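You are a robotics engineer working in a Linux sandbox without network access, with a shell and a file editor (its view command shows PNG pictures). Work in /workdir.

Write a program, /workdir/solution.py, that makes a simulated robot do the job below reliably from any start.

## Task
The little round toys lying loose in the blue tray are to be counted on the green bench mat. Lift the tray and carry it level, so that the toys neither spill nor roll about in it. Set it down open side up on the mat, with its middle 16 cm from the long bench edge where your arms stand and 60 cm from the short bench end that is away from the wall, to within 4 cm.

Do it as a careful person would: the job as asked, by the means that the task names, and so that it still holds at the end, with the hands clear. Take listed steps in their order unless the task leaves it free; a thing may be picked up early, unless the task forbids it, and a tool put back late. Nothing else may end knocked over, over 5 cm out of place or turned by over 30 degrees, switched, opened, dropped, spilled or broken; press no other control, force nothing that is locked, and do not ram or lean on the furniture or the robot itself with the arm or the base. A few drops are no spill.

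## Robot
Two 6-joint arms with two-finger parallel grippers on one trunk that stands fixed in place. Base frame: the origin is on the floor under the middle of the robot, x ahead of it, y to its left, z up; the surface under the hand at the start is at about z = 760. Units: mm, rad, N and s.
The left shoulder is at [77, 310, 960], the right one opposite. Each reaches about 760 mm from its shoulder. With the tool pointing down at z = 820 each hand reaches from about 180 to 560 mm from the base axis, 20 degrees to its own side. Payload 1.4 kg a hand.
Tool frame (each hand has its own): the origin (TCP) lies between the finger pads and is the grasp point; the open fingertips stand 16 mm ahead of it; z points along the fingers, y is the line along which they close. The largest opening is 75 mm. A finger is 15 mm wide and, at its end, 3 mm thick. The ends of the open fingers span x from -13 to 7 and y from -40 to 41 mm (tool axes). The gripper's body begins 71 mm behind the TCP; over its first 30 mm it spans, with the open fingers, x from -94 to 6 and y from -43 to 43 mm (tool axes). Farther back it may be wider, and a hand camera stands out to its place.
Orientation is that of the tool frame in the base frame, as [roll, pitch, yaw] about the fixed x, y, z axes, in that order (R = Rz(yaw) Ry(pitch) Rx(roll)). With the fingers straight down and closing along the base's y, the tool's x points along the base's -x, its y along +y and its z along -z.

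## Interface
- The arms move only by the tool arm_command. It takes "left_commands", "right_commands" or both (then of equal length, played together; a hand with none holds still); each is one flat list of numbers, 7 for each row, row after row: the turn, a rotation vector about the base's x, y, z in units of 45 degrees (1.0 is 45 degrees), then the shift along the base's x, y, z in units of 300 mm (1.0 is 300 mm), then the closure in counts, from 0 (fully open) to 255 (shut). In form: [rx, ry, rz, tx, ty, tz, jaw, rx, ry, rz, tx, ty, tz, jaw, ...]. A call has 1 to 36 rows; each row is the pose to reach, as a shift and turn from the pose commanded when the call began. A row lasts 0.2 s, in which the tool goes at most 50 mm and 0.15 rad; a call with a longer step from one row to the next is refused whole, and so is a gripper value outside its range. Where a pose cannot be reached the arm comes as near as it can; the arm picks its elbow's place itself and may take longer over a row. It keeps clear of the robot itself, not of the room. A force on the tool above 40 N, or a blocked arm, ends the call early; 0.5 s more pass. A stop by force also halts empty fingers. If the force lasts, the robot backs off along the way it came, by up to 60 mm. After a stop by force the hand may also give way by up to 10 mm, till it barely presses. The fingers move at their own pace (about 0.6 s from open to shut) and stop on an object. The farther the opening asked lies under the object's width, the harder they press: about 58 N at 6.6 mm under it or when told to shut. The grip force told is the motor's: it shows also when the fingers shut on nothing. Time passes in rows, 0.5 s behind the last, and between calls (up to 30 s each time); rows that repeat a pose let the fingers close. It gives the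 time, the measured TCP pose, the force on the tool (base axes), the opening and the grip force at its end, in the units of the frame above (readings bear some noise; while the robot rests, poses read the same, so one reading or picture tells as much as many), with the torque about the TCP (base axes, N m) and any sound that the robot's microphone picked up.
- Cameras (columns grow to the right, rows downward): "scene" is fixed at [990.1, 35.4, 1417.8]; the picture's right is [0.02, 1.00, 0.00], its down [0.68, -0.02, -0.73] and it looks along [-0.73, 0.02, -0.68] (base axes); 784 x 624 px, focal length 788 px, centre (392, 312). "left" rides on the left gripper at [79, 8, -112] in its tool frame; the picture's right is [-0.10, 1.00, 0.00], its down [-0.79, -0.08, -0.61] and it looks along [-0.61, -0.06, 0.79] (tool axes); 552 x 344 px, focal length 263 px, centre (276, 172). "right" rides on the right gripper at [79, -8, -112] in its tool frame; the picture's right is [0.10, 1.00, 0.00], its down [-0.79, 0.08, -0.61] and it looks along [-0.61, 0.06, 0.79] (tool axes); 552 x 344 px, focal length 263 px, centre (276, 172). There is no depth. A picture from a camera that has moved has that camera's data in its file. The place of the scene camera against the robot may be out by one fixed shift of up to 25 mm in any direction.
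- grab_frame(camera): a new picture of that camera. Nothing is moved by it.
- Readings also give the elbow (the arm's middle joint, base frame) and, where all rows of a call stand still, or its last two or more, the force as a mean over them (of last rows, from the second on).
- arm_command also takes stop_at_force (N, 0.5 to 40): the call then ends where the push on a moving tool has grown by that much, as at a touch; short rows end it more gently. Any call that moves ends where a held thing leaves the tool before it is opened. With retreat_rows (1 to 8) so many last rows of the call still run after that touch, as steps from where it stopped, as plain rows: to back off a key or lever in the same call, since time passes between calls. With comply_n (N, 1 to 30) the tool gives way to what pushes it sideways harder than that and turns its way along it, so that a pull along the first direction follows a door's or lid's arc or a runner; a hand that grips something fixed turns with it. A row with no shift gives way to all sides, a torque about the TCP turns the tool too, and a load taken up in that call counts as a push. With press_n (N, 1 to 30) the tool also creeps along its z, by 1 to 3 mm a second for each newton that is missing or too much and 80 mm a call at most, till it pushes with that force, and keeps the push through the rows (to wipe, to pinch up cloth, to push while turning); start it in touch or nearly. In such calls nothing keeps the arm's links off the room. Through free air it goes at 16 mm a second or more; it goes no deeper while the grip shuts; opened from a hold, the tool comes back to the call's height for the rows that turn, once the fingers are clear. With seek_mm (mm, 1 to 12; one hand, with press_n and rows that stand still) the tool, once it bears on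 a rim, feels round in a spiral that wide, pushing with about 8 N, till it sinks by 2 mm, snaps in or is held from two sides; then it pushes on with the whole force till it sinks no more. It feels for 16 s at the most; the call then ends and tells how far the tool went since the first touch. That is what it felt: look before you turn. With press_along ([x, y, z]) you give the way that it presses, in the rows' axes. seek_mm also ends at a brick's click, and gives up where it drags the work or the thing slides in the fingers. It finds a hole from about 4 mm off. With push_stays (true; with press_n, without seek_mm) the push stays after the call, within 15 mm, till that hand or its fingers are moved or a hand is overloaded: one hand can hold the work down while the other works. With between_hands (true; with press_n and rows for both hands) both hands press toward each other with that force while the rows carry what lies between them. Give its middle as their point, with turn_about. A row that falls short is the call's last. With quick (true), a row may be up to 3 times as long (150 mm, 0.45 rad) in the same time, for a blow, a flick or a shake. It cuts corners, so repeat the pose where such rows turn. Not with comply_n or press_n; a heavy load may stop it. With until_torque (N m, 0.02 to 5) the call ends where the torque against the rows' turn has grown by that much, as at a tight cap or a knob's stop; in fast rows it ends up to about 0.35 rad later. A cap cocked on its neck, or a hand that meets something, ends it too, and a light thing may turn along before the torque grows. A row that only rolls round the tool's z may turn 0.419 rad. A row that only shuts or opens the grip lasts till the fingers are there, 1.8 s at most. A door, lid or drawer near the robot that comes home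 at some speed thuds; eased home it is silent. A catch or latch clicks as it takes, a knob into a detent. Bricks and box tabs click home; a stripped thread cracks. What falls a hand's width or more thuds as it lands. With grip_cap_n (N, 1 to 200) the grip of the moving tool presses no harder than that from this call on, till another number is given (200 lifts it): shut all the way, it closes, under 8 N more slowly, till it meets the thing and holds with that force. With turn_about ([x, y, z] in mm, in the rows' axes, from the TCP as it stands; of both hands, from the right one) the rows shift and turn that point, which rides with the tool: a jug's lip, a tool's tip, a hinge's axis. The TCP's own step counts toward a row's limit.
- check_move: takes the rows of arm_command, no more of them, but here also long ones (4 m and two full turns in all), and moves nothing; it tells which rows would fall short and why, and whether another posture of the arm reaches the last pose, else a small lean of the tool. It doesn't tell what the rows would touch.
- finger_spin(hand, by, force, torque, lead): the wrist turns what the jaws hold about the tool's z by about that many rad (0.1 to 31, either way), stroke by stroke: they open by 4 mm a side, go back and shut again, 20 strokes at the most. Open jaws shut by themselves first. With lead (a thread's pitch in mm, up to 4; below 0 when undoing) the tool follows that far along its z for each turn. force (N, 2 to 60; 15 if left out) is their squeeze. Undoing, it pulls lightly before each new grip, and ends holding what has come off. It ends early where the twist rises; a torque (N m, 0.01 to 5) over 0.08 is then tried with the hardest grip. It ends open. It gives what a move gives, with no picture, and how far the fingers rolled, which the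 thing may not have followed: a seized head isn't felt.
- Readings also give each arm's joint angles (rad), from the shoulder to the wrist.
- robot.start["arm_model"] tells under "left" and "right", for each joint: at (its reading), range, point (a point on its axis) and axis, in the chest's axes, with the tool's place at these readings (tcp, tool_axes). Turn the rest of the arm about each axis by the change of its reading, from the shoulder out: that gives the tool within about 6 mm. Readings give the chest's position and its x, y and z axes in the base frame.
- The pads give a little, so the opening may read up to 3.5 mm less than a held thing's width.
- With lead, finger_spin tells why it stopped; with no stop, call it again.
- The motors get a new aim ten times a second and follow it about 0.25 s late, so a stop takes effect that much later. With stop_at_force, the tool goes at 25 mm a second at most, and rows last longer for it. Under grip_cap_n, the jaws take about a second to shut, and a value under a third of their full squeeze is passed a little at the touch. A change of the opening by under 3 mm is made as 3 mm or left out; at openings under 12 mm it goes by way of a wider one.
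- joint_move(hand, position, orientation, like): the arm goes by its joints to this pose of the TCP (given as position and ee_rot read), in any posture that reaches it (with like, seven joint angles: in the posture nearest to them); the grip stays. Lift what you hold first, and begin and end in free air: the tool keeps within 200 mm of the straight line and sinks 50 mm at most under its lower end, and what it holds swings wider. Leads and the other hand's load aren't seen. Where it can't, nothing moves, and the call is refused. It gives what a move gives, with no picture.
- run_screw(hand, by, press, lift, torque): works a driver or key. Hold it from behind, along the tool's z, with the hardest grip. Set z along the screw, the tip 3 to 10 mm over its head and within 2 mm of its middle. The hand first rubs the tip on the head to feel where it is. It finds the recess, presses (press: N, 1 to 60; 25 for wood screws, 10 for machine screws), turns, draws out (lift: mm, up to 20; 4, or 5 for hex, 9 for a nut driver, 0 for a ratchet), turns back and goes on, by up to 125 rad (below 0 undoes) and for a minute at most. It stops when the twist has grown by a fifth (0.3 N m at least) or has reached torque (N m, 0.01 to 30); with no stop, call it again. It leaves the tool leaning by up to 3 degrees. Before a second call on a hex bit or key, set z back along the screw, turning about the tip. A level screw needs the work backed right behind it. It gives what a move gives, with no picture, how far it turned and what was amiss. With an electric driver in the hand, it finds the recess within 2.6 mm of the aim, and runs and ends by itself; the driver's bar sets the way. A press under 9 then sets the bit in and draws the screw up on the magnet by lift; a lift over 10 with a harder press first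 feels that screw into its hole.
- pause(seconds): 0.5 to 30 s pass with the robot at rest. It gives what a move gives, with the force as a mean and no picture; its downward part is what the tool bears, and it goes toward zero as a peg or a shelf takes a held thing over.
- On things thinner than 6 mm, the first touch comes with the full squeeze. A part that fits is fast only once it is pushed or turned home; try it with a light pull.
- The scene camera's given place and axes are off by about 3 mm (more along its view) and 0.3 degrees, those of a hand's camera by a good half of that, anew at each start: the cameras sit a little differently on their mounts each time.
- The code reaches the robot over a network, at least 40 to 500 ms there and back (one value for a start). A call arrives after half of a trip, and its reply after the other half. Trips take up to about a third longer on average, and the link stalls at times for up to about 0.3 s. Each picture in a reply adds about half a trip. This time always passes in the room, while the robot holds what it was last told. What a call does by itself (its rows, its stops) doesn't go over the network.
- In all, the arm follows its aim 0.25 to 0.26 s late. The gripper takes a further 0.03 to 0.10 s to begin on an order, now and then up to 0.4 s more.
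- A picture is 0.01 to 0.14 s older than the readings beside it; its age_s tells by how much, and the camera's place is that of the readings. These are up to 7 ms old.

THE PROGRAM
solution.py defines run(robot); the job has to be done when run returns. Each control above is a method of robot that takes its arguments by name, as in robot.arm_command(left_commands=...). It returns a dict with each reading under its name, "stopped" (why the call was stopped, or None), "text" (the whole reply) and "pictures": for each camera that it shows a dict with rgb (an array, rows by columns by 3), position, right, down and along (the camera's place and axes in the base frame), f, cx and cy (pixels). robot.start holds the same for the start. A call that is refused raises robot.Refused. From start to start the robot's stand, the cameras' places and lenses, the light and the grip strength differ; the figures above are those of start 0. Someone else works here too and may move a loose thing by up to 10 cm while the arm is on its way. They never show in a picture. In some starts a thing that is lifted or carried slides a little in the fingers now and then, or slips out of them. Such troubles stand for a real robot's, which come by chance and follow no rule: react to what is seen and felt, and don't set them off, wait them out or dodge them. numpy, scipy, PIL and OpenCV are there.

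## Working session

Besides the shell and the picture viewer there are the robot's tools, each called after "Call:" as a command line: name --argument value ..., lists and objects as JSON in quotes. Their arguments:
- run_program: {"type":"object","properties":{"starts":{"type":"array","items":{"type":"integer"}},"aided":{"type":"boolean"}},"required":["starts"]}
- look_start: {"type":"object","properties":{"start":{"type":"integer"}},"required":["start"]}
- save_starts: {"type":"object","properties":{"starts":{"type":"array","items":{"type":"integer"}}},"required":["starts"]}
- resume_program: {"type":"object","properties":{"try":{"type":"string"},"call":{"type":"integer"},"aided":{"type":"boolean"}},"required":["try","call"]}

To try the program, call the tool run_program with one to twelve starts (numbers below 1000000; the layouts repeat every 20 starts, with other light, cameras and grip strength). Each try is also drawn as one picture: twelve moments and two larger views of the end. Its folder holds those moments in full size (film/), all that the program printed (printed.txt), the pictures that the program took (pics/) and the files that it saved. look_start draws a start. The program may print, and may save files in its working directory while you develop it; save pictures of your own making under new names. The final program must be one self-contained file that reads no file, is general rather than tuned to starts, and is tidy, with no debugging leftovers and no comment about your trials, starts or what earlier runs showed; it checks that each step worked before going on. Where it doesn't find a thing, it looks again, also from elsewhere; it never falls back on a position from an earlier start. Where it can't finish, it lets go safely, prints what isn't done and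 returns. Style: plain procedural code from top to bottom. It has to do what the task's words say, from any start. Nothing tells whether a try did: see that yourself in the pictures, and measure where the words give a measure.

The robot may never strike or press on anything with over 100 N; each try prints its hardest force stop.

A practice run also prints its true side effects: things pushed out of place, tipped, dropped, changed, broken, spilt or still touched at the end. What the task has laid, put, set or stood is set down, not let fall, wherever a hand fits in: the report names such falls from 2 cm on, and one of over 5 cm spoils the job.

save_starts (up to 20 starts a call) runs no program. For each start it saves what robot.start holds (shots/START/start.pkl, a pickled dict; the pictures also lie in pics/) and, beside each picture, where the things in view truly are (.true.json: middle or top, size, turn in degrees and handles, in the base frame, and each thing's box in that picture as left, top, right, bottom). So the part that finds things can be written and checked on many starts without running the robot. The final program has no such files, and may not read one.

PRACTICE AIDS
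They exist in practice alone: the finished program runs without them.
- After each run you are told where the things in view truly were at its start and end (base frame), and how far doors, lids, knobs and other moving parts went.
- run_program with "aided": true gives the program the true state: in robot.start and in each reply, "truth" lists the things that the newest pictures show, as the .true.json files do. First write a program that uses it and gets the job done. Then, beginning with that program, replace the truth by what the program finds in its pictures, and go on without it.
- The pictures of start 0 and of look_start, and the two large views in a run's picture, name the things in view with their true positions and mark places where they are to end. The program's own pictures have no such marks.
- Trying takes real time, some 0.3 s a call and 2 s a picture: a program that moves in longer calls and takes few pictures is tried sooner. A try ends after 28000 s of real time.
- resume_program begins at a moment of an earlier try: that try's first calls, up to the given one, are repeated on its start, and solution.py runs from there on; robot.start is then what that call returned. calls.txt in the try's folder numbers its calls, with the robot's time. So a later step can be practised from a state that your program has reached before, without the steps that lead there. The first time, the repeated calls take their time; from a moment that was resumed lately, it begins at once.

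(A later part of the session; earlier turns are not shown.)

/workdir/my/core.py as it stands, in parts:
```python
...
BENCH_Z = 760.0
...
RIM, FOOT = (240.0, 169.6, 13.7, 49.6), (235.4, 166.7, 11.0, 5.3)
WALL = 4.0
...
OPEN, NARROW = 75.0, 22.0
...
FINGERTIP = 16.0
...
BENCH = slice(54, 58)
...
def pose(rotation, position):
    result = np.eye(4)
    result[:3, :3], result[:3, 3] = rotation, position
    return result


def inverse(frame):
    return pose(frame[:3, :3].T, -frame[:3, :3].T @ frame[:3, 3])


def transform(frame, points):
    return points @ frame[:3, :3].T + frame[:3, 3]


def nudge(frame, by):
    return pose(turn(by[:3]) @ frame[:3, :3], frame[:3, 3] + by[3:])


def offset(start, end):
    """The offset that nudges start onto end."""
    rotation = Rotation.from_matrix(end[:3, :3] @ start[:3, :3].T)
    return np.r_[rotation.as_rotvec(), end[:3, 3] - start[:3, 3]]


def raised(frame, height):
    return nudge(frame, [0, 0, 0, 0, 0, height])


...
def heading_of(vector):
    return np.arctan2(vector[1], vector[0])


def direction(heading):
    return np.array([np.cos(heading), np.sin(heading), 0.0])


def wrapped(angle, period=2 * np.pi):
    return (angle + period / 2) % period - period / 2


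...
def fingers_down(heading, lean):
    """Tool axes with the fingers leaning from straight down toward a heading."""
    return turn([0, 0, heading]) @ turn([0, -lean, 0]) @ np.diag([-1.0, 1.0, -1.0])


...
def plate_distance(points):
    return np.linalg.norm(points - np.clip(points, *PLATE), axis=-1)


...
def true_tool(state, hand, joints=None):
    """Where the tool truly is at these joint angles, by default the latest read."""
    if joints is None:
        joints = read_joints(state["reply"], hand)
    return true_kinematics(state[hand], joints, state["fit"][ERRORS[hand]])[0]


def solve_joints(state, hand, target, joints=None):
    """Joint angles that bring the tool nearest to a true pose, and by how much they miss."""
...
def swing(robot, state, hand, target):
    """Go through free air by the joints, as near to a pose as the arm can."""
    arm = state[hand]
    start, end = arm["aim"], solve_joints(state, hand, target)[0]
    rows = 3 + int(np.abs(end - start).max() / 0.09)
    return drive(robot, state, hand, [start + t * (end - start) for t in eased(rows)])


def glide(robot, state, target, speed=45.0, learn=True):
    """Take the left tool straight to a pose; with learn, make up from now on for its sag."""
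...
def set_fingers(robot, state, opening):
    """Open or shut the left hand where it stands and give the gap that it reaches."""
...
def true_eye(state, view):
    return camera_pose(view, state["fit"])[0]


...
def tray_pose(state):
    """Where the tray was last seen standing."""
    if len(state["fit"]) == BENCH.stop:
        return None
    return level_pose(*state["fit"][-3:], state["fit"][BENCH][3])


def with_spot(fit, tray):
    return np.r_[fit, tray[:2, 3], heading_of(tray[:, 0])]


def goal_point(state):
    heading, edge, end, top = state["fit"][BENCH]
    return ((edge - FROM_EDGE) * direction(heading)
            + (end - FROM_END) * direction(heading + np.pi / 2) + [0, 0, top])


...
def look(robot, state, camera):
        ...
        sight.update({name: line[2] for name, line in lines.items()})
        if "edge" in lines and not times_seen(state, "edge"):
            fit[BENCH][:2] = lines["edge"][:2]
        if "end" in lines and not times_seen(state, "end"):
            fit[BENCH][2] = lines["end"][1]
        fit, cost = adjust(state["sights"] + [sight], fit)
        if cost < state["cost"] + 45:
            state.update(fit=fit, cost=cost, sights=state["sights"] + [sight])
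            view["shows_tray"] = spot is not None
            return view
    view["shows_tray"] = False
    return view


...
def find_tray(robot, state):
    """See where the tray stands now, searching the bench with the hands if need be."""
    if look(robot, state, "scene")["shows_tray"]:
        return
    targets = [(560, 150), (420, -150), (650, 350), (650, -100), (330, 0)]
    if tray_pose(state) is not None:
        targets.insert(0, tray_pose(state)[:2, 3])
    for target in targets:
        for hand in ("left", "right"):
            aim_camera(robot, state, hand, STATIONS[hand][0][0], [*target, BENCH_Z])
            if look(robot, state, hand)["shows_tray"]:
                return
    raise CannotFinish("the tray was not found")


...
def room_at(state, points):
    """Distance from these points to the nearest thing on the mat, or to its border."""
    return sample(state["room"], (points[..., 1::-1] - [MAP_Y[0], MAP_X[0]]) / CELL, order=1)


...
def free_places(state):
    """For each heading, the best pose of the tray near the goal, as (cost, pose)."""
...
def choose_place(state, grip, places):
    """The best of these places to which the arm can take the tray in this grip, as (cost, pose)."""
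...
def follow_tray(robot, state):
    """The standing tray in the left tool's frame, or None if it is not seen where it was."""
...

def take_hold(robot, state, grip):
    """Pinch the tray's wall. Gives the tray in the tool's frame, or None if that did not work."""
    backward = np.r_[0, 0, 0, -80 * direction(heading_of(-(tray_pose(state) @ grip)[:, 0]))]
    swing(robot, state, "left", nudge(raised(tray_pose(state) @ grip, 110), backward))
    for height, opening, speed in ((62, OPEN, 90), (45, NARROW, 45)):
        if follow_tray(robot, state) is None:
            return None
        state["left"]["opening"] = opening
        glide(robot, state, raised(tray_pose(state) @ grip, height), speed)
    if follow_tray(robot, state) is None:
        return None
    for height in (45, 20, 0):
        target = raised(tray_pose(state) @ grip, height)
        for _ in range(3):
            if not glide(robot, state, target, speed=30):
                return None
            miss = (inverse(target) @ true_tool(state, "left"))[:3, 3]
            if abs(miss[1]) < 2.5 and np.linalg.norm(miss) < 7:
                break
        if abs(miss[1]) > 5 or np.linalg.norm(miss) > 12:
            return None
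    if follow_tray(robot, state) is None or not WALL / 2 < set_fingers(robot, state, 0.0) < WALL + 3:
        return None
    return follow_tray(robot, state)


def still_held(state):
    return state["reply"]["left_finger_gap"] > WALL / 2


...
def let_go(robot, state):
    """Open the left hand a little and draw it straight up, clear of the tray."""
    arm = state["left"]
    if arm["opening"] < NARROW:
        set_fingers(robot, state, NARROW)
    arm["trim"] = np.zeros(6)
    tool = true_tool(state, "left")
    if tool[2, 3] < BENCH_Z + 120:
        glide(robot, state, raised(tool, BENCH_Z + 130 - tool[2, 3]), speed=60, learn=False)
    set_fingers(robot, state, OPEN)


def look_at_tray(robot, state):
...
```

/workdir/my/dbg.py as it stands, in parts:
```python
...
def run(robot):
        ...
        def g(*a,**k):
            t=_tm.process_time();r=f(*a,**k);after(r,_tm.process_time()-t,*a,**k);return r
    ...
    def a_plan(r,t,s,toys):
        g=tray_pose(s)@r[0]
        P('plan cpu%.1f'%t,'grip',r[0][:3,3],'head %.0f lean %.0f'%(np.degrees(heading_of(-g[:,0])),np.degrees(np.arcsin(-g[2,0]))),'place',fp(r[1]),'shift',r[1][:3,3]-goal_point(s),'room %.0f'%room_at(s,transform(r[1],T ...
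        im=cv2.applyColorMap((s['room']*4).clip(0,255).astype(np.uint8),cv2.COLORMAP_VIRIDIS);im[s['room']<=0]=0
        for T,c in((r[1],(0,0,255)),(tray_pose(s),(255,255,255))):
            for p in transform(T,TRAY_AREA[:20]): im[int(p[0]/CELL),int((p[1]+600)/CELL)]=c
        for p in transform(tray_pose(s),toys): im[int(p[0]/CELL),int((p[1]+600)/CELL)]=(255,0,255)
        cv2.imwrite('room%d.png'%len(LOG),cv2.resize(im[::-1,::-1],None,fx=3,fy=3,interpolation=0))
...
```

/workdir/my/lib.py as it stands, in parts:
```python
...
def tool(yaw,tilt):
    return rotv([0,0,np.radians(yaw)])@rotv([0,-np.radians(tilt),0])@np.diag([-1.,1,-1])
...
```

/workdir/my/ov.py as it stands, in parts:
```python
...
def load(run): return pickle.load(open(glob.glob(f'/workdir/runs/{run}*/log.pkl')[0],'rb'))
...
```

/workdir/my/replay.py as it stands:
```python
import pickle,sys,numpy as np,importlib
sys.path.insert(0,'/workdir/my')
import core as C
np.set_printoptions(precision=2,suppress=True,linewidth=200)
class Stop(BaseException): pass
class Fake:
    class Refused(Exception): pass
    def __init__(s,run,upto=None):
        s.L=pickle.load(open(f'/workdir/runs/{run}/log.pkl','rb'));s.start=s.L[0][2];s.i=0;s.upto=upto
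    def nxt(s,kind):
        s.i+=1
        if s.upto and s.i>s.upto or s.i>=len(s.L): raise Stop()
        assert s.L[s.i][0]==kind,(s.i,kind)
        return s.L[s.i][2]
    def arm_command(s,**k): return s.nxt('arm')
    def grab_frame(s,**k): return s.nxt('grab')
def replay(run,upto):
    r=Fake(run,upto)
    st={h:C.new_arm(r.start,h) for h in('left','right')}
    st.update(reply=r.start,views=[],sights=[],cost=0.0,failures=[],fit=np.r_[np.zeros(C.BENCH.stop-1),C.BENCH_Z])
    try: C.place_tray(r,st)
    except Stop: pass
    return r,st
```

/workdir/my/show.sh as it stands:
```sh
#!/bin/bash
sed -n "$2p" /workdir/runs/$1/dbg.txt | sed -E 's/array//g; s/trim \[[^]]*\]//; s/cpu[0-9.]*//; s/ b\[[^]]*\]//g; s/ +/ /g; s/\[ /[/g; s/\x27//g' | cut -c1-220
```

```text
truly, at the start (base frame, mm): parts tray middle [566.0, 170.0, 785.0], turned -45.0 degrees; bench top [523.0, -240.0, 760.0], turned -135.0 degrees; light pen plug middle [274.0, -272.0, 767.0], turned -45.0 degrees; television plug middle [605.0, -143.0, 857.0], turned -123.0 degrees; light pen middle [234.0, -368.0, 767.0], turned -135.0 degrees; power meter middle [624.0, -113.0, 809.0], turned -123.0 degrees; phono plug middle [418.0, -389.0, 765.0], turned 74.0 degrees; meter reset key middle [644.0, -118.0, 840.0], slid to -0.0 (shut 0.0, open 1.0); television mains cord middle [329.0, -431.0, 791.0]; console reset button middle [508.0, -402.0, 831.0], slid to -0.0 (shut 0.0, open 3.0); meter mode key middle [657.0, -98.0, 840.0], slid to -0.0 (shut 0.0, open 1.0); console power switch middle [540.0, -403.0, 832.0], slid to 12.0 (shut 0.0, open 12.0); power adapter middle [673.0, -31.0, 811.0], turned -123.0 degrees; gamepad plug middle [627.0, -296.0, 791.0], turned 179.0 degrees; toy blob middle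 [580.0, 127.0, 777.0], turned -135.0 degrees; game cartridge middle [580.0, -441.0, 828.0], turned 179.0 degrees
truly, at the end (base frame, mm): parts tray middle [304.0, -83.0, 785.0], turned -85.0 degrees; bench top [523.0, -240.0, 760.0], turned -135.0 degrees; light pen cord middle [100.0, -464.0, 763.0]; toy blob middle [320.0, -41.0, 777.0], turned -175.0 degrees; toy blob middle [288.0, -125.0, 777.0], turned -175.0 degrees; television remote aspect key middle [239.0, -543.0, 779.0], slid to -0.0 (shut 0.0, open 1.0); television remote left key middle [231.0, -557.0, 779.0], slid to -0.0 (shut 0.0, open 1.0); television remote quieter key middle [223.0, -571.0, 779.0], slid to -0.0 (shut 0.0, open 1.0); television remote menu key middle [214.0, -589.0, 779.0], slid to -0.0 (shut 0.0, open 1.0); television remote up key middle [252.0, -551.0, 779.0], slid to -0.0 (shut 0.0, open 1.0); television remote zero key middle [262.0, -534.0, 779.0], slid to -0.0 (shut 0.0, open 1.0); light pen middle [234.0, -368.0, 767.0], turned -135.0 degrees; television remote down key middle [235.0, -579.0, 779.0], slid to -0.0 (shut 0.0, open 1.0); television remote middle [258.0, -541.0, 769.0], turned -31.0 degrees; television remote av key middle [265.0, -559.0, 779.0], slid to -0.0 (shut 0.0, open 1.0); television remote right key middle [257.0, -573.0, 779.0], slid to -0.0 (shut 0.0, open 1.0)
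truly, parts that move: meter reset key slides from 0 (shut) to 1 (open) mm: -0 at the start, -0 to -0 on the way, -0 at the end; console reset button slides from 0 (shut) to 3 (open) mm: -0 at the start, -0 to -0 on the way, -0 at the end; meter mode key slides from 0 (shut) to 1 (open) mm: -0 at the start, -0 to -0 on the way, -0 at the end; console power switch slides from 0 (shut) to 12 (open) mm: 12 at the start, 12 to 12 on the way, 12 at the end; power board switch turns from -12 (shut) to 12 (open) degrees: 12 at the start, 12 to 12 on the way, 12 at the end; television up key slides from 0 (shut) to 2 (open) mm: -0 at the start, -0 to -0 on the way, -0 at the end; television remote aspect key slides from 0 (shut) to 1 (open) mm: -0 at the start, -0 to -0 on the way, -0 at the end; television remote left key slides from 0 (shut) to 1 (open) mm: -0 at the start, -0 to -0 on the way, -0 at the end
Done: the tray stands 16 mm from its place and the hands are clear.

start 30: the program ran to its end; ended at 125 s after 74 calls; force stops 0; side effects: none; picture: runs/014_start30/film.png
truly, at the start (base frame, mm): parts tray middle [601.0, 134.0, 785.0], turned -45.0 degrees; bench top [559.0, -276.0, 760.0], turned -135.0 degrees; light pen plug middle [309.0, -308.0, 767.0], turned -45.0 degrees; light pen middle [270.0, -404.0, 767.0], turned -135.0 degrees; television plug middle [640.0, -178.0, 857.0], turned -123.0 degrees; power meter middle [660.0, -148.0, 809.0], turned -123.0 degrees; television mains cord middle [364.0, -466.0, 791.0]; phono plug middle [453.0, -425.0, 765.0], turned 74.0 degrees; meter reset key middle [680.0, -153.0, 840.0], slid to -0.0 (shut 0.0, open 1.0); meter mode key middle [693.0, -133.0, 840.0], slid to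 -0.0 (shut 0.0, open 1.0); console reset button middle [544.0, -437.0, 831.0], slid to -0.0 (shut 0.0, open 3.0); toy blob middle [615.0, 92.0, 777.0], turned -135.0 degrees; console power switch middle [576.0, -438.0, 832.0], slid to 12.0 (shut 0.0, open 12.0); power adapter middle [708.0, -66.0, 811.0], turned -123.0 degrees
truly, at the end (base frame, mm): parts tray middle [324.0, -126.0, 785.0], turned -49.0 degrees; bench top [559.0, -276.0, 760.0], turned -135.0 degrees; toy blob middle [313.0, -82.0, 777.0], turned -139.0 degrees; light pen cord middle [136.0, -499.0, 763.0]; toy blob middle [335.0, -168.0, 777.0], turned -138.0 degrees; light pen middle [270.0, -404.0, 767.0], turned -135.0 degrees; television volume up key middle [166.0, -757.0, 980.0], slid to -0.0 (shut 0.0, open 2.0); television down key middle [166.0, -759.0, 1004.0], slid to -0.0 (shut 0.0, open 2.0); television remote aspect key middle [275.0, -579.0, 779.0], slid to -0.0 (shut 0.0, open 1.0); television remote left key middle [266.0, -593.0, 779.0], slid to -0.0 (shut 0.0, open 1.0); television remote seven key middle [292.0, -550.0, 779.0], slid to -0.0 (shut 0.0, open 1.0); television remote quieter key middle [258.0, -606.0, 779.0], slid to -0.0 (shut 0.0, open 1.0); television remote menu key middle [249.0, -624.0, 779.0], slid to -0.0 (shut 0.0, open 1.0); television remote up key middle [287.0, -587.0, 779.0], slid to -0.0 (shut 0.0, open 1.0); television remote zero key middle [298.0, -569.0, 779.0], slid to -0.0 (shut 0.0, open 1.0); television remote eight key middle [305.0, -557.0, 779.0], slid to -0.0 (shut 0.0, open 1.0)
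truly, parts that move: meter reset key slides from 0 (shut) to 1 (open) mm: -0 at the start, -0 to -0 on the way, -0 at the end; meter mode key slides from 0 (shut) to 1 (open) mm: -0 at the start, -0 to -0 on the way, -0 at the end; console reset button slides from 0 (shut) to 3 (open) mm: -0 at the start, -0 to -0 on the way, -0 at the end; console power switch slides from 0 (shut) to 12 (open) mm: 12 at the start, 12 to 12 on the way, 12 at the end; television volume up key slides from 0 (shut) to 2 (open) mm: -0 at the start, -0 to -0 on the way, -0 at the end; television down key slides from 0 (shut) to 2 (open) mm: -0 at the start, -0 to -0 on the way, -0 at the end; television remote aspect key slides from 0 (shut) to 1 (open) mm: -0 at the start, -0 to -0 on the way, -0 at the end; television up key slides from 0 (shut) to 2 (open) mm: -0 at the start, -0 to -0 on the way, -0 at the end
Done: the tray stands 2 mm from its place and the hands are clear.
```

```bash
cd /workdir && python3 my/summ.py 014; grep -H "!!" runs/014*/dbg.txt | cut -c1-200
```

```text
014_start19 calls 76 err 4 yaw -49.0 maxtilt 1.0 maxlift 33.0 plans 1 out [] slides [(57, 4.6), (67, 4.7)] toymoves [] moved [] None 0
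014_start20 calls 74 err 3 yaw -49.0 maxtilt 1.0 maxlift 33.0 plans 1 out [] slides [] toymoves [] moved [] None 0
014_start21 calls 74 err 14 yaw -85.0 maxtilt 2.0 maxlift 35.0 plans 1 out [] slides [] toymoves [] moved [] None 0
014_start22 calls 105 err 2 yaw -50.0 maxtilt 2.0 maxlift 35.0 plans 2 out [] slides [(51, 38.2)] toymoves [] moved [] None 0
014_start23 calls 74 err 5 yaw -49.0 maxtilt 2.0 maxlift 34.0 plans 1 out [] slides [] toymoves [] moved [] None 0
014_start24 calls 74 err 13 yaw -85.0 maxtilt 2.0 maxlift 36.0 plans 1 out [] slides [] toymoves [] moved [] None 0
014_start25 calls 76 err 2 yaw -53.0 maxtilt 1.0 maxlift 33.0 plans 1 out [] slides [] toymoves [] moved [] None 0
014_start26 calls 74 err 4 yaw -49.0 maxtilt 2.0 maxlift 34.0 plans 1 out [] slides [(56, 5.5), (58, 4.3)] toymoves [] moved [] None 0
014_start27 calls 74 err 18 yaw -81.0 maxtilt 1.0 maxlift 38.0 plans 1 out [] slides [(57, 3.8)] toymoves [] moved [] None 0
014_start28 calls 75 err 4 yaw -49.0 maxtilt 2.0 maxlift 35.0 plans 1 out [] slides [] toymoves [] moved [] None 0
014_start29 calls 74 err 17 yaw -85.0 maxtilt 2.0 maxlift 37.0 plans 1 out [] slides [] toymoves [] moved [] None 0
014_start30 calls 75 err 2 yaw -49.0 maxtilt 2.0 maxlift 33.0 plans 1 out [] slides [] toymoves [] moved [] None 0
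```

```bash
cd /workdir/my && cat > t13.py <<'E'
from replay import *
DEG=C.DEG
pc=C.plan_carry
def stop(*a): raise Stop()
C.plan_carry=stop
for run in ('014_start21','014_start27'):
    r,st=replay(run,None)
    T=C.tray_pose(st);g,p=pc(st,np.zeros((0,3)));goal=C.goal_point(st)
    print(run,goal,g[:3,3])
    for cost,pl in sorted(C.free_places(st),key=lambda p:C.offset(T,p[1])[2]):
        ch=np.degrees(C.offset(T,pl)[2])
        if abs(ch)<50 and round(ch)%8==0:
            rc=[]
            for lean in C.LEANS:
                gg=C.pose(C.fingers_down(C.heading_of(-g[:,0]),lean*DEG),g[:3,3]);rc.append(C.choose_place(st,gg,[(0,pl)])[0])
            print('turn %.0f cost %.1f shift'%(ch,cost),(pl[:2,3]-goal[:2]).round(),'room %.0f'%C.room_at(st,C.transform(pl,C.TRAY_AREA)).min(),'plate %.0f'%C.plate_distance(C.transform(pl,C.TRAY_SHAPE)).min(),np.round(rc,1))
E
python3 t13.py; ls ../runs/014_start21/*.png
```

```text
014_start21 [291.03 -96.04 759.75] [ 0.  82.8 25. ]
turn -48 cost 8.7 shift [ 4. 16.] room 10 plate 12 [0.4 0.  0.  inf inf]
turn -40 cost 4.8 shift [12.  8.] room 15 plate 17 [0.4 0.  0.  inf inf]
turn -32 cost 6.0 shift [20.  0.] room 16 plate 18 [0.4 0.  0.  inf inf]
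turn -24 cost 7.8 shift [24.  0.] room 14 plate 16 [0.4 0.  0.  inf inf]
turn -16 cost 8.8 shift [24.  0.] room 12 plate 14 [0.4 0.  0.  inf inf]
turn -8 cost 8.7 shift [24.  0.] room 12 plate 14 [0.4 0.  0.  inf inf]
turn -0 cost 8.0 shift [20.  0.] room 10 plate 12 [0.4 0.  0.1 inf inf]
turn 8 cost 5.6 shift [20.  4.] room 15 plate 17 [0.6 1.  inf inf inf]
turn 16 cost 3.2 shift [16.  0.] room 18 plate 20 [inf inf inf inf inf]
turn 24 cost 1.3 shift [8. 0.] room 19 plate 21 [inf inf inf inf inf]
turn 32 cost 1.2 shift [0. 4.] room 19 plate 25 [inf inf inf inf inf]
turn 40 cost 4.3 shift [-12.  -4.] room 15 plate 26 [inf inf inf inf inf]
turn 48 cost 9.9 shift [-12.   4.] room 7 plate 28 [inf inf inf inf inf]
014_start27 [289.91 -92.53 759.68] [ 0.  82.8 25. ]
turn -48 cost 9.9 shift [ 4. 16.] room 8 plate 10 [0.4 0.  0.  inf inf]
turn -40 cost 5.4 shift [12.  8.] room 13 plate 16 [0.4 0.  0.  inf inf]
turn -32 cost 6.2 shift [20.  0.] room 15 plate 17 [0.4 0.  0.  inf inf]
turn -24 cost 8.2 shift [24.  0.] room 14 plate 16 [0.4 0.  0.  inf inf]
turn -16 cost 9.4 shift [24.  0.] room 11 plate 13 [0.4 0.  0.  inf inf]
turn -8 cost 9.4 shift [24.  0.] room 11 plate 13 [0.4 0.  0.  inf inf]
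turn 0 cost 8.2 shift [24.  0.] room 13 plate 15 [0.4 0.  0.  inf inf]
turn 8 cost 6.1 shift [20.  0.] room 13 plate 15 [0.5 0.9 inf inf inf]
turn 16 cost 3.6 shift [16.  0.] room 16 plate 18 [inf inf inf inf inf]
turn 24 cost 1.7 shift [8. 0.] room 18 plate 20 [inf inf inf inf inf]
turn 32 cost 1.7 shift [-4.  0.] room 17 plate 19 [inf inf inf inf inf]
turn 40 cost 5.7 shift [-12.   0.] room 12 plate 24 [inf inf inf inf inf]
turn 48 cost 11.2 shift [-16.   0.] room 6 plate 24 [inf inf inf inf inf]
../runs/014_start21/film.png
../runs/014_start21/room30.png
```

```bash
cd /workdir && python3 - <<'E'
import pickle,glob,numpy as np,collections
for d in sorted(glob.glob('runs/0*_start*')):
    try: L=pickle.load(open(d+'/log.pkl','rb'))
    except Exception: continue
    P=collections.defaultdict(list)
    for i,(k,a,r) in enumerate(L):
        seen=collections.Counter(t['name'] for t in r.get('truth') or [])
        for t in r.get('truth') or []:
            if 'centre' in t and 'tray' not in t['name'] and 'toy' not in t['name']: P[t['name']].append((i,*t['centre']))
    for n,v in P.items():
        v=np.array(v);m=np.linalg.norm(v[:,1:]-v[0,1:],axis=1)
        if m.max()>3: print(d,n,m.max().round(),v[np.argmax(m>3),0])
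print('done')
E
```

```text
Traceback (most recent call last):
  File "<stdin>", line 6, in <module>
ValueError: too many values to unpack (expected 3)
```

```bash
cd /workdir && python3 - <<'E'
import pickle,glob,numpy as np,collections
n=0
for d in sorted(glob.glob('runs/0*_start*')):
    try: L=pickle.load(open(d+'/log.pkl','rb'))
    except Exception: continue
    if len(L[0])!=3: continue
    n+=1
    P=collections.defaultdict(list)
    for i,(k,a,r) in enumerate(L):
        for t in r.get('truth') or []:
            if 'centre' in t and 'tray' not in t['name'] and 'toy' not in t['name']: P[t['name']].append((i,*t['centre']))
    for name,v in P.items():
        v=np.array(v);m=np.linalg.norm(v[:,1:]-v[0,1:],axis=1)
        if m.max()>3: print(d,name,m.max().round(),v[np.argmax(m>3),0])
print('done',n)
E
```

```text
runs/011_start7 phono plug 823.0 33.0
runs/012_start7 phono plug 823.0 33.0
runs/013_start7 phono plug 823.0 35.0
done 45
```

```bash
cd /workdir/my && cat > t14.py <<'E'
from replay import *
import copy
DEG=C.DEG
def stop(*a): raise Stop()
C.plan_carry=stop
rng=np.random.default_rng(int(sys.argv[1]))
look0=C.look
for run in sys.argv[2:]:
    r,st0=replay(run,None);L=r.L
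    idx=[i for i in range(1,r.i+1) if L[i][0]=='grab']
    # cache the picture work
    cache={}
    st=dict(st0,views=[],sights=[],cost=0.0,fit=np.r_[np.zeros(57),760.])
    tv,stray,sedge=C.take_view,C.sight_tray,C.sight_edges
    for i in idx:
        r.i=i-1;st['reply']=L[i-1][2];v=tv(r,st,L[i][1]['camera']);cache[i]=(v,stray(st0,v),sedge(st0,v))
    pick=C.solve_joints(st0,'left',C.tray_pose(st0)@C.pose(C.fingers_down(0,0),[0,82.8,25]),st0['left']['at'])[0]
    def go(k,move):
        st=dict(st0,views=[],sights=[],cost=0.0,fit=np.r_[np.zeros(57),760.]);shows=''
        for n,i in enumerate(idx):
            v,t,e=cache[i]
            if t and n<k:
                eye=C.true_eye(st0,v);t=dict(t,tray=C.inverse(eye)@C.nudge(eye@t['tray'],move))
            C.take_view=lambda *a:dict(v);C.sight_tray=lambda *a:t;C.sight_edges=lambda *a:e
            nb=len(st['fit']);w=look0(r,st,v['camera']);shows+='N' if len(st['fit'])>nb else 'y' if w['shows_tray'] else 'x' if t else '-'
        C.take_view,C.sight_tray,C.sight_edges=tv,stray,sedge
        d=C.offset(C.true_tool(st0,'left',pick),C.true_tool(st,'left',pick))
        return np.linalg.norm(C.goal_point(st)-C.goal_point(st0)),np.linalg.norm(C.offset(C.tray_pose(st),C.tray_pose(st0))[3:]),np.degrees(np.linalg.norm(d[:3])),np.linalg.norm(d[3:]),shows
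    for k in range(1,8):
        out=[]
        for dist in (15,30,50,100):
            a=rng.uniform(0,6.28);res=go(k,np.r_[0,0,rng.uniform(-1,1)*dist/10*DEG*rng.integers(2),dist*np.cos(a),dist*np.sin(a),0])
            out.append('%4.1f %4.1f %3.1f %3.1f %s'%res)
        print(run,k,' | '.join(out))
E
(python3 t14.py 1 014_start20 > o1.txt &  python3 t14.py 2 014_start21 > o2.txt; wait); cat o1.txt o2.txt
```

```text
014_start20 1  0.1  0.1 0.0 0.1 NNyyyyy---y-y |  0.1  0.1 0.0 0.1 NNyyyyy---y-y |  0.1  0.1 0.0 0.1 NNyyyyy---y-y |  0.1  0.1 0.0 0.1 NNyyyyy---y-y
014_start20 2  0.4  0.3 0.0 0.3 NyNyyyy---y-y |  0.4  0.3 0.0 0.3 NyNyyyy---y-y |  0.4  0.3 0.0 0.3 NyNyyyy---y-y |  0.4  0.3 0.0 0.2 NyNyyyy---y-y
014_start20 3  0.1  0.3 0.0 0.2 NyyNyyy---y-y |  0.2  0.3 0.0 0.3 NyyNyyy---y-y |  0.1  0.3 0.0 0.2 NyyNyyy---y-y |  0.2  0.3 0.0 0.3 NyyNyyy---y-y
014_start20 4  0.1  0.7 0.0 0.6 NyyyNyy---y-y |  0.1  0.7 0.0 0.6 NyyyNyy---y-y |  0.1  0.7 0.0 0.6 NyyyNyy---y-y |  0.2  0.7 0.0 0.6 NyyyNyy---y-y
014_start20 5  3.0  4.2 0.5 3.4 Nyyyyyy---N-y |  0.1  0.2 0.0 0.1 NyyyyNy---y-y |  0.1  0.2 0.0 0.1 NyyyyNy---y-y |  0.2  0.2 0.0 0.1 NyyyyNy---y-y
014_start20 6  0.0  0.1 0.0 0.0 NyyyyyN---y-y |  0.0  0.1 0.0 0.0 NyyyyyN---y-y |  0.1  0.1 0.0 0.1 NyyyyyN---y-y |  0.1  0.1 0.0 0.1 NyyyyyN---y-y
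014_start20 7  0.2  0.9 0.0 0.4 Nyyyyyy---N-y |  0.2  0.9 0.0 0.3 Nyyyyyy---N-y |  0.2  1.0 0.0 0.5 Nyyyyyy---N-y |  0.2  0.9 0.0 0.2 Nyyyyyy---N-y
014_start21 1  0.5  0.5 0.0 0.4 NNyyyyy---y-y |  0.5  0.5 0.0 0.4 NNyyyyy---y-y |  0.5  0.5 0.0 0.4 NNyyyyy---y-y |  0.5  0.5 0.0 0.4 NNyyyyy---y-y
014_start21 2  0.1  0.1 0.0 0.1 NyNyyyy---y-y |  0.1  0.1 0.0 0.1 NyNyyyy---y-y |  0.1  0.1 0.0 0.1 NyNyyyy---y-y |  0.2  0.1 0.0 0.1 NyNyyyy---y-y
014_start21 3  0.1  0.1 0.0 0.0 NyyNyyy---y-y |  0.1  0.1 0.0 0.0 NyyNyyy---y-y |  0.1  0.1 0.0 0.0 NyyNyyy---y-y |  0.1  0.1 0.0 0.0 NyyNyyy---y-y
014_start21 4  0.6  1.2 0.0 1.0 NyyyNyy---y-y |  0.6  1.2 0.0 1.0 NyyyNyy---y-y |  0.6  1.2 0.0 1.0 NyyyNyy---y-y |  0.6  1.2 0.0 1.0 NyyyNyy---y-y
014_start21 5  0.5  1.3 0.1 0.2 NyyyyNy---y-y |  0.6  1.3 0.1 0.2 NyyyyNy---y-y |  0.5  1.3 0.1 0.2 NyyyyNy---y-y |  0.3  1.4 0.1 0.3 NyyyyNy---y-y
014_start21 6  0.5  1.0 0.0 0.2 NyyyyyN---y-y |  0.4  1.0 0.0 0.2 NyyyyyN---y-y |  0.3  1.0 0.0 0.3 NyyyyyN---y-y |  0.5  0.9 0.1 0.2 NyyyyyN---y-y
014_start21 7  0.6  1.4 0.0 0.4 Nyyyyyy---N-y |  0.5  1.4 0.0 0.4 Nyyyyyy---N-y |  0.6  1.3 0.0 0.3 Nyyyyyy---N-y |  0.9  1.4 0.1 0.4 Nyyyyyy---N-y
```

```bash
cd /workdir && python3 - <<'E'
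s=open('my/core.py').read()
old=s[s.index("def take_hold(robot, state, grip):"):s.index("def still_held(state):")]
new='''def settle(robot, state, target):
    """Bring the left tool to a pose, most exactly along the line on which the fingers close."""
    for _ in range(3):
        if not glide(robot, state, target, speed=35):
            return False
        miss = (inverse(target) @ true_tool(state, "left"))[:3, 3]
        if abs(miss[1]) < 2.5 and np.linalg.norm(miss) < 7:
            break
    return abs(miss[1]) < 5 and np.linalg.norm(miss) < 12


def take_hold(robot, state, grip):
    """Pinch the tray's wall. Gives the tray in the tool's frame, or None if that did not work."""
    above = raised(tray_pose(state) @ grip, 110)
    swing(robot, state, "left", nudge(above, np.r_[0, 0, 0, 80 * direction(heading_of(above[:, 0]))]))
    for height, opening in ((62, OPEN), (45, NARROW), (45, NARROW), (20, NARROW), (0, NARROW)):
        if follow_tray(robot, state) is None:
            return None
        state["left"]["opening"] = opening
        if not settle(robot, state, raised(tray_pose(state) @ grip, height)):
            return None
    if follow_tray(robot, state) is None or not WALL / 2 < set_fingers(robot, state, 0.0) < WALL + 3:
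        return None
    return follow_tray(robot, state)


'''
s=s.replace(old,new)
s=s.replace('''def with_spot(fit, tray):
    return np.r_[fit, tray[:2, 3], heading_of(tray[:, 0])]
''','''def with_spot(fit, tray):
    """The fit with a further spot of the tray, whose two ends look alike."""
    before = fit[-1] if len(fit) > BENCH.stop else 0.0
    return np.r_[fit, tray[:2, 3], before + wrapped(heading_of(tray[:, 0]) - before, np.pi)]
''')
s=s.replace('''    targets = [(560, 150), (420, -150), (650, 350), (650, -100), (330, 0)]
''','''    targets = list(product((550, 300, 800), (0, 300, -300)))
''')
s=s.replace('''    if tool[2, 3] < BENCH_Z + 120:
        glide(robot, state, raised(tool, BENCH_Z + 130 - tool[2, 3]), speed=60, learn=False)
    set_fingers(robot, state, OPEN)
''','''    if tool[2, 3] < BENCH_Z + 120:
        glide(robot, state, raised(tool, BENCH_Z + 130 - tool[2, 3]), speed=60, learn=False)
    if true_tool(state, "left")[2, 3] > BENCH_Z + RIM[3] + FINGERTIP:
        set_fingers(robot, state, OPEN)
''')
open('my/core.py','w').write(s)
E
cat my/core.py my/dbg.py > solution.py && cat >> solution.py <<'E'

_th=take_hold;_n=[0]
def take_hold(robot,state,grip):
    _n[0]+=1
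    if _n[0]<3:
        rng=np.random.default_rng(int(abs(state['fit'][0])*1e9)+_n[0]);a=rng.uniform(1.5,4.5);d=[0,90,25][_n[0]]
        state['fit']=with_spot(state['fit'],nudge(tray_pose(state),np.r_[0,0,rng.uniform(-.2,.2),d*np.cos(a),d*np.sin(a),0]))
    return _th(robot,state,grip)
E
awk 'length>110' my/core.py | wc -l; awk 'length>110 {print FNR": "length}' my/core.py | tr '\n' ' '
```

```text
4
221: 113 417: 116 674: 112 746: 113 
```

Call:
run_program --starts '[31,32,33]' --aided true

```text
start 31: the program ran to its end; ended at 186 s after 99 calls; force stops 0; side effects: none; picture: runs/015_start31/film.png
truly, at the start (base frame, mm): parts tray middle [566.0, 170.0, 785.0], turned -45.0 degrees; light pen plug middle [274.0, -272.0, 767.0], turned -45.0 degrees; light pen middle [234.0, -368.0, 767.0], turned -135.0 degrees; television plug middle [605.0, -143.0, 857.0], turned -123.0 degrees; power meter middle [624.0, -112.0, 809.0], turned -123.0 degrees; television mains cord middle [329.0, -430.0, 791.0]; phono plug middle [418.0, -389.0, 765.0], turned 74.0 degrees; toy blob middle [552.0, 212.0, 777.0], turned -135.0 degrees; meter mode key middle [657.0, -98.0, 840.0], slid to -0.0 (shut 0.0, open 1.0)
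truly, at the end (base frame, mm): parts tray middle [301.0, -85.0, 785.0], turned -85.0 degrees; bench top [523.0, -240.0, 760.0], turned -135.0 degrees; light pen cord middle [100.0, -464.0, 763.0]; toy blob middle [317.0, -43.0, 777.0], turned -175.0 degrees; toy blob middle [285.0, -127.0, 777.0], turned -175.0 degrees; television down key middle [130.0, -723.0, 1004.0], slid to -0.0 (shut 0.0, open 2.0); television up key middle [130.0, -725.0, 1027.0], slid to -0.0 (shut 0.0, open 2.0); light pen middle [234.0, -368.0, 767.0], turned -135.0 degrees; television remote aspect key middle [239.0, -543.0, 779.0], slid to -0.0 (shut 0.0, open 1.0); television remote left key middle [231.0, -557.0, 779.0], slid to -0.0 (shut 0.0, open 1.0); television remote quieter key middle [223.0, -571.0, 779.0], slid to -0.0 (shut 0.0, open 1.0); television remote menu key middle [214.0, -589.0, 779.0], slid to -0.0 (shut 0.0, open 1.0); television remote up key middle [252.0, -551.0, 779.0], slid to -0.0 (shut 0.0, open 1.0); television remote zero key middle [262.0, -534.0, 779.0], slid to -0.0 (shut 0.0, open 1.0); television remote down key middle [236.0, -579.0, 779.0], slid to -0.0 (shut 0.0, open 1.0); television remote middle [258.0, -541.0, 769.0], turned -31.0 degrees
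truly, parts that move: meter mode key slides from 0 (shut) to 1 (open) mm: -0 at the start, -0 to -0 on the way, -0 at the end; console reset button slides from 0 (shut) to 3 (open) mm: -0 at the start, -0 to -0 on the way, -0 at the end; meter reset key slides from 0 (shut) to 1 (open) mm: -0 at the start, -0 to -0 on the way, -0 at the end; console power switch slides from 0 (shut) to 12 (open) mm: 12 at the start, 12 to 12 on the way, 12 at the end; power board switch turns from -12 (shut) to 12 (open) degrees: 12 at the start, 12 to 12 on the way, 12 at the end; television up key slides from 0 (shut) to 2 (open) mm: -0 at the start, -0 to -0 on the way, -0 at the end; television remote aspect key slides from 0 (shut) to 1 (open) mm: -0 at the start, -0 to -0 on the way, -0 at the end; television remote left key slides from 0 (shut) to 1 (open) mm: -0 at the start, -0 to -0 on the way, -0 at the end
Done: the tray stands 10 mm from its place and the hands are clear.

start 32: the program ran to its end; ended at 178 s after 97 calls; force stops 0; side effects: none; picture: runs/015_start32/film.png
truly, at the start (base frame, mm): parts tray middle [601.0, 134.0, 785.0], turned -45.0 degrees; bench top [559.0, -276.0, 760.0], turned -135.0 degrees; light pen plug middle [309.0, -308.0, 767.0], turned -45.0 degrees; television plug middle [640.0, -178.0, 857.0], turned -123.0 degrees; light pen middle [270.0, -404.0, 767.0], turned -135.0 degrees; power meter middle [660.0, -148.0, 809.0], turned -123.0 degrees; toy blob middle [587.0, 177.0, 777.0], turned -135.0 degrees; meter reset key middle [680.0, -153.0, 840.0], slid to -0.0 (shut 0.0, open 1.0); meter mode key middle [693.0, -133.0, 840.0], slid to -0.0 (shut 0.0, open 1.0); phono plug middle [453.0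, -425.0, 765.0], turned 74.0 degrees; television mains cord middle [364.0, -466.0, 791.0]; toy blob middle [615.0, 92.0, 777.0], turned -135.0 degrees; power adapter middle [708.0, -66.0, 811.0], turned -123.0 degrees; console reset button middle [544.0, -437.0, 831.0], slid to -0.0 (shut 0.0, open 3.0); console power switch middle [576.0, -438.0, 832.0], slid to 12.0 (shut 0.0, open 12.0); power board middle [721.0, -54.0, 777.0], turned -123.0 degrees
truly, at the end (base frame, mm): parts tray middle [331.0, -124.0, 785.0], turned -49.0 degrees; bench top [559.0, -276.0, 760.0], turned -135.0 degrees; toy blob middle [319.0, -81.0, 777.0], turned -139.0 degrees; light pen cord middle [136.0, -499.0, 763.0]; toy blob middle [342.0, -167.0, 777.0], turned -139.0 degrees; light pen middle [270.0, -404.0, 767.0], turned -135.0 degrees; television volume up key middle [166.0, -757.0, 980.0], slid to -0.0 (shut 0.0, open 2.0); television remote aspect key middle [275.0, -579.0, 779.0], slid to -0.0 (shut 0.0, open 1.0); television down key middle [166.0, -759.0, 1004.0], slid to -0.0 (shut 0.0, open 2.0); television remote left key middle [266.0, -593.0, 779.0], slid to -0.0 (shut 0.0, open 1.0); television remote seven key middle [292.0, -550.0, 779.0], slid to -0.0 (shut 0.0, open 1.0); television remote quieter key middle [258.0, -606.0, 779.0], slid to -0.0 (shut 0.0, open 1.0); television remote menu key middle [249.0, -624.0, 779.0], slid to -0.0 (shut 0.0, open 1.0); television remote up key middle [287.0, -587.0, 779.0], slid to -0.0 (shut 0.0, open 1.0); television remote zero key middle [298.0, -569.0, 779.0], slid to -0.0 (shut 0.0, open 1.0); television remote eight key middle [305.0, -557.0, 779.0], slid to -0.0 (shut 0.0, open 1.0)
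truly, parts that move: meter reset key slides from 0 (shut) to 1 (open) mm: -0 at the start, -0 to -0 on the way, -0 at the end; meter mode key slides from 0 (shut) to 1 (open) mm: -0 at the start, -0 to -0 on the way, -0 at the end; console reset button slides from 0 (shut) to 3 (open) mm: -0 at the start, -0 to -0 on the way, -0 at the end; console power switch slides from 0 (shut) to 12 (open) mm: 12 at the start, 12 to 12 on the way, 12 at the end; television volume up key slides from 0 (shut) to 2 (open) mm: -0 at the start, -0 to -0 on the way, -0 at the end; television down key slides from 0 (shut) to 2 (open) mm: -0 at the start, -0 to -0 on the way, -0 at the end; television remote aspect key slides from 0 (shut) to 1 (open) mm: -0 at the start, -0 to -0 on the way, -0 at the end; television remote left key slides from 0 (shut) to 1 (open) mm: -0 at the start, -0 to -0 on the way, -0 at the end
Done: the tray stands 5 mm from its place and the hands are clear.

start 33: the program ran to its end; ended at 193 s after 100 calls; force stops 0; side effects: none; picture: runs/015_start33/film.png
truly, at the start (base frame, mm): parts tray middle [601.0, 134.0, 785.0], turned -45.0 degrees; bench top [559.0, -276.0, 760.0], turned -135.0 degrees; light pen plug middle [309.0, -308.0, 767.0], turned -45.0 degrees; light pen middle [269.0, -404.0, 767.0], turned -135.0 degrees; television plug middle [640.0, -179.0, 857.0], turned -123.0 degrees; television mains cord middle [364.0, -466.0, 791.0]; phono plug middle [453.0, -425.0, 765.0], turned 74.0 degrees; power meter middle [660.0, -148.0, 809.0], turned -123.0 degrees; meter reset key middle [680.0, -153.0, 840.0], slid to -0.0 (shut 0.0, open 1.0); console reset button middle [544.0, -437.0, 831.0],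 slid to -0.0 (shut 0.0, open 3.0); meter mode key middle [693.0, -133.0, 840.0], slid to -0.0 (shut 0.0, open 1.0); television remote power key middle [316.0, -514.0, 779.0], slid to -0.0 (shut 0.0, open 1.0)
truly, at the end (base frame, mm): parts tray middle [328.0, -114.0, 785.0], turned -45.0 degrees; bench top [559.0, -276.0, 760.0], turned -135.0 degrees; toy blob middle [314.0, -72.0, 777.0], turned -135.0 degrees; light pen cord middle [136.0, -499.0, 763.0]; toy blob middle [342.0, -157.0, 777.0], turned -135.0 degrees; light pen middle [269.0, -404.0, 767.0], turned -135.0 degrees; television remote aspect key middle [274.0, -579.0, 779.0], slid to -0.0 (shut 0.0, open 1.0); television remote seven key middle [292.0, -550.0, 779.0], slid to -0.0 (shut 0.0, open 1.0); television remote left key middle [266.0, -593.0, 779.0], slid to -0.0 (shut 0.0, open 1.0); television volume up key middle [166.0, -757.0, 980.0], slid to -0.0 (shut 0.0, open 2.0); television remote four key middle [299.0, -538.0, 779.0], slid to -0.0 (shut 0.0, open 1.0); television down key middle [166.0, -759.0, 1004.0], slid to -0.0 (shut 0.0, open 2.0); television remote quieter key middle [258.0, -606.0, 779.0], slid to -0.0 (shut 0.0, open 1.0); television remote one key middle [306.0, -526.0, 779.0], slid to -0.0 (shut 0.0, open 1.0); television remote menu key middle [249.0, -624.0, 779.0], slid to -0.0 (shut 0.0, open 1.0); television remote power key middle [316.0, -514.0, 779.0], slid to -0.0 (shut 0.0, open 1.0)
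truly, parts that move: meter reset key slides from 0 (shut) to 1 (open) mm: -0 at the start, -0 to -0 on the way, -0 at the end; console reset button slides from 0 (shut) to 3 (open) mm: -0 at the start, -0 to -0 on the way, -0 at the end; meter mode key slides from 0 (shut) to 1 (open) mm: -0 at the start, -0 to -0 on the way, -0 at the end; television remote power key slides from 0 (shut) to 1 (open) mm: -0 at the start, -0 to -0 on the way, -0 at the end; television remote one key slides from 0 (shut) to 1 (open) mm: -0 at the start, -0 to -0 on the way, -0 at the end; television remote source key slides from 0 (shut) to 1 (open) mm: -0 at the start, -0 to -0 on the way, -0 at the end; television remote two key slides from 0 (shut) to 1 (open) mm: -0 at the start, -0 to -0 on the way, -0 at the end; television remote four key slides from 0 (shut) to 1 (open) mm: -0 at the start, -0 to -0 on the way, -0 at the end
Done: the tray stands 3 mm from its place and the hands are clear.
```

```bash
cd /workdir && python3 my/summ.py 015; grep -H "!!" runs/015*/dbg.txt | cut -c1-200; my/show.sh 015_start31 14,45 | cut -c1-150
```

```text
015_start31 calls 100 err 13 yaw -85.0 maxtilt 1.0 maxlift 38.0 plans 3 out [] slides [(75, 7.2)] toymoves [] moved [] None 1
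015_start32 calls 98 err 7 yaw -49.0 maxtilt 2.0 maxlift 35.0 plans 3 out [] slides [(31, 5.4)] toymoves [] moved [] None 0
015_start33 calls 101 err 14 yaw -45.0 maxtilt 2.0 maxlift 35.0 plans 3 out [] slides [(31, 11.1), (83, 3.7), (91, 5.3)] toymoves [] moved [] None 0
plan grip [0. 82.8 25. ] head 45 lean -0 place [306.8 -94.4 759. 9.2 0. ] shift [12. 4. 0.] room 15 toycells 190
31 inhand None T[566, 170, 785]y-45 tilt0 [760, 810]
34 look left [tray] 61 dcost 1.4 tray [568.1 164. 759.1 45.4 0. ] goal [294.9 -98.4 759.1] h135.1 T[566, 170, 785]y-45 tilt0 [760, 810]
37 look right [edge] None dcost 0.3 tray [568.1 164. 759.1 45.4 0. ] goal [294.9 -98.3 759.1] h135.1 T[566, 170, 785]y-45 tilt0 [760, 810]
39 look right [tray, edge] 61 dcost 4.4 tray [568.2 164. 759. 45.4 0. ] goal [294.2 -99.2 759. ] h135.1 T[566, 170, 785]y-45 tilt0 [760, 810]
plan grip [0. 82.8 25. ] head 45 lean -0 place [306.2 -95.2 759. 9.4 0. ] shift [12. 4. 0.] room 14 toycells 228
43 inhand (([-0.1, -0.1, 5. ]), ([-27.1, -9.2, 1.3]), ([567.6, 168. , 757.6, 45.3, 0.1])) T[566, 170, 785]y-45 tilt0 [760, 810]
46 look left [tray] 64 dcost 0.3 tray [568.8 164.8 759. 45.2 0. ] goal [294.2 -99.2 759. ] h135.1 T[566, 170, 785]y-45 tilt0 [760, 810]
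49 look right [edge] None dcost 0.1 tray [568.8 164.8 759. 45.2 0. ] goal [294.2 -99.2 759. ] h135.1 T[566, 170, 785]y-45 tilt0 [760, 810]
51 look right [tray, edge] 64 dcost 4.3 tray [568.6 164.5 758.9 45.3 0. ] goal [293.8 -99.5 758.9] h135.1 T[566, 170, 785]y-45 tilt0 [760, 810]
plan grip [0. 82.8 25. ] head 45 lean -0 place [301.8 -91.5 758.9 5.3 0. ] shift [8. 8. 0.] room 14 toycells 207
55 inhand (([-0.1, -0.1, 0.1]), ([-2.7, 2.4, 1.4]), ([568.8, 168.2, 757.4, 45.2, 0.1])) T[566, 170, 785]y-45 tilt0 [760, 810]
56 glide t140.4 True [510. 226.5 845.9] err [0.2 0.3 -0.2] [-0.3 0.3 -0.6] gap 75.0 F [-6.6, -0.1, 0.4]
57 inhand (([-0.1, 0. , 0. ]), ([-0.8, 0.5, 2.4]), ([568.8, 169.2, 756.4, 45.2, 0.1])) T[566, 170, 785]y-45 tilt0 [760, 810]
58 glide t142.2 True [510.1 227.6 828.9] err [0.1 -0.1 -0. ] [0.7 0.8 -0.3] gap 21.8 F [1.9, -0.1, 1.7]
59 inhand (([-0.1, 0. , -0.1]), ([0.5, -0.5, 1.7]), ([568.7, 168.6, 757.1, 45.2, 0.1])) T[566, 170, 785]y-45 tilt0 [760, 810]
60 glide t143.5 True [510. 226.9 828.9] err [0.1 -0. 0.1] [0.3 0.4 -0.7] gap 21.8 F [-0.2, -1.1, 1.6]
61 inhand (([-0.1, 0. , 0. ]), ([1.4, -0.3, 2. ]), ([567.8, 167.4, 756.8, 45.2, 0.1])) T[566, 170, 785]y-45 tilt0 [760, 810]
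62 glide t145.5 True [509.1 225.8 803.9] err [0.1 0. -0.1] [-0.2 -0.4 0.7] gap 21.8 F [-0.3, 0.0, 1.7]
63 inhand (([-0.1, 0.1, 0.2]), ([1.9, -1.4, 2.3]), ([567.1, 164.9, 756.4, 45. , 0.2])) T[566, 170, 785]y-45 tilt0 [760, 810]
64 glide t147.2 True [508.6 223.5 783.9] err [0.1 -0. 0.1] [-0.1 -0.8 0.7] gap 21.8 F [0.1, -0.2, 1.1]
65 inhand (([-0.1, 0.1, 0.3]), ([-0.9, -0.8, 2.2]), ([568. , 164.8, 756.5, 44.7, 0.2])) T[566, 170, 785]y-45 tilt0 [760, 810]
67 inhand (([-0.1, 0.1, -0.4]), ([0.3, 1.4, 1.5]), ([567.1, 166. , 757.3, 45.1, 0.1])) T[565, 171, 785]y-45 tilt0 [760, 811]
68 glide t150.2 True [509.1 222.6 790. ] err [0.2 0.6 0. ] [-2.2 0.7 -3.1] gap 3.6 F [1.1, -0.4, -2.3]
69 inhand (([0. , -0.3, 0. ]), ([-0. , -0.1, 0.1]), ([564.8, 166.8, 758.9, 45.1, 0.6])) T[563, 172, 785]y-45 tilt0 [760, 811]
70 glide t151.7 True [509.1 222.7 804.1] err [0.5 1.2 0.1] [-4.6 1.6 -6.1] gap 3.6 F [0.0, -0.7, -3.8]
71 inhand (([0. , -0.2, 0. ]), ([0. , 0. , 0.2]), ([561.9, 168. , 768.8, 45.2, 1.3])) T[560, 172, 796]y-45 tilt1 [768, 824]
72 glide t153.3 True [509.1 222.7 821.3] err [0.5 0.5 0.2] [-2.2 2. -3.8] gap 3.6 F [2.2, 0.3, -4.0]
73 inhand (([0. , -0.3, 0. ]), ([-0. , -0. , 0.4]), ([564.9, 168.5, 788.6, 45.3, 0.8])) T[562, 171, 816]y-45 tilt0 [790, 842]
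74 glide t155.4 True [481.1 195.4 821.8] err [-0.1 0.1 -0.3] [-0. 1.2 0.1] gap 3.6 F [5.3, -0.9, -3.2]
75 inhand (([-0. , -0.7, -0. ]), ([-0.2, 0. , 7.2]), ([533.9, 135. , 786.8, 39.9, 0.6])) T[531, 141, 814]y-50 tilt0 [788, 839]
76 glide t157.6 True [453.4 167.5 828.9] err [0.1 0.1 -0.1] [-0.6 0.4 -1. ] gap 3.6 F [5.5, 0.5, -3.7]
```

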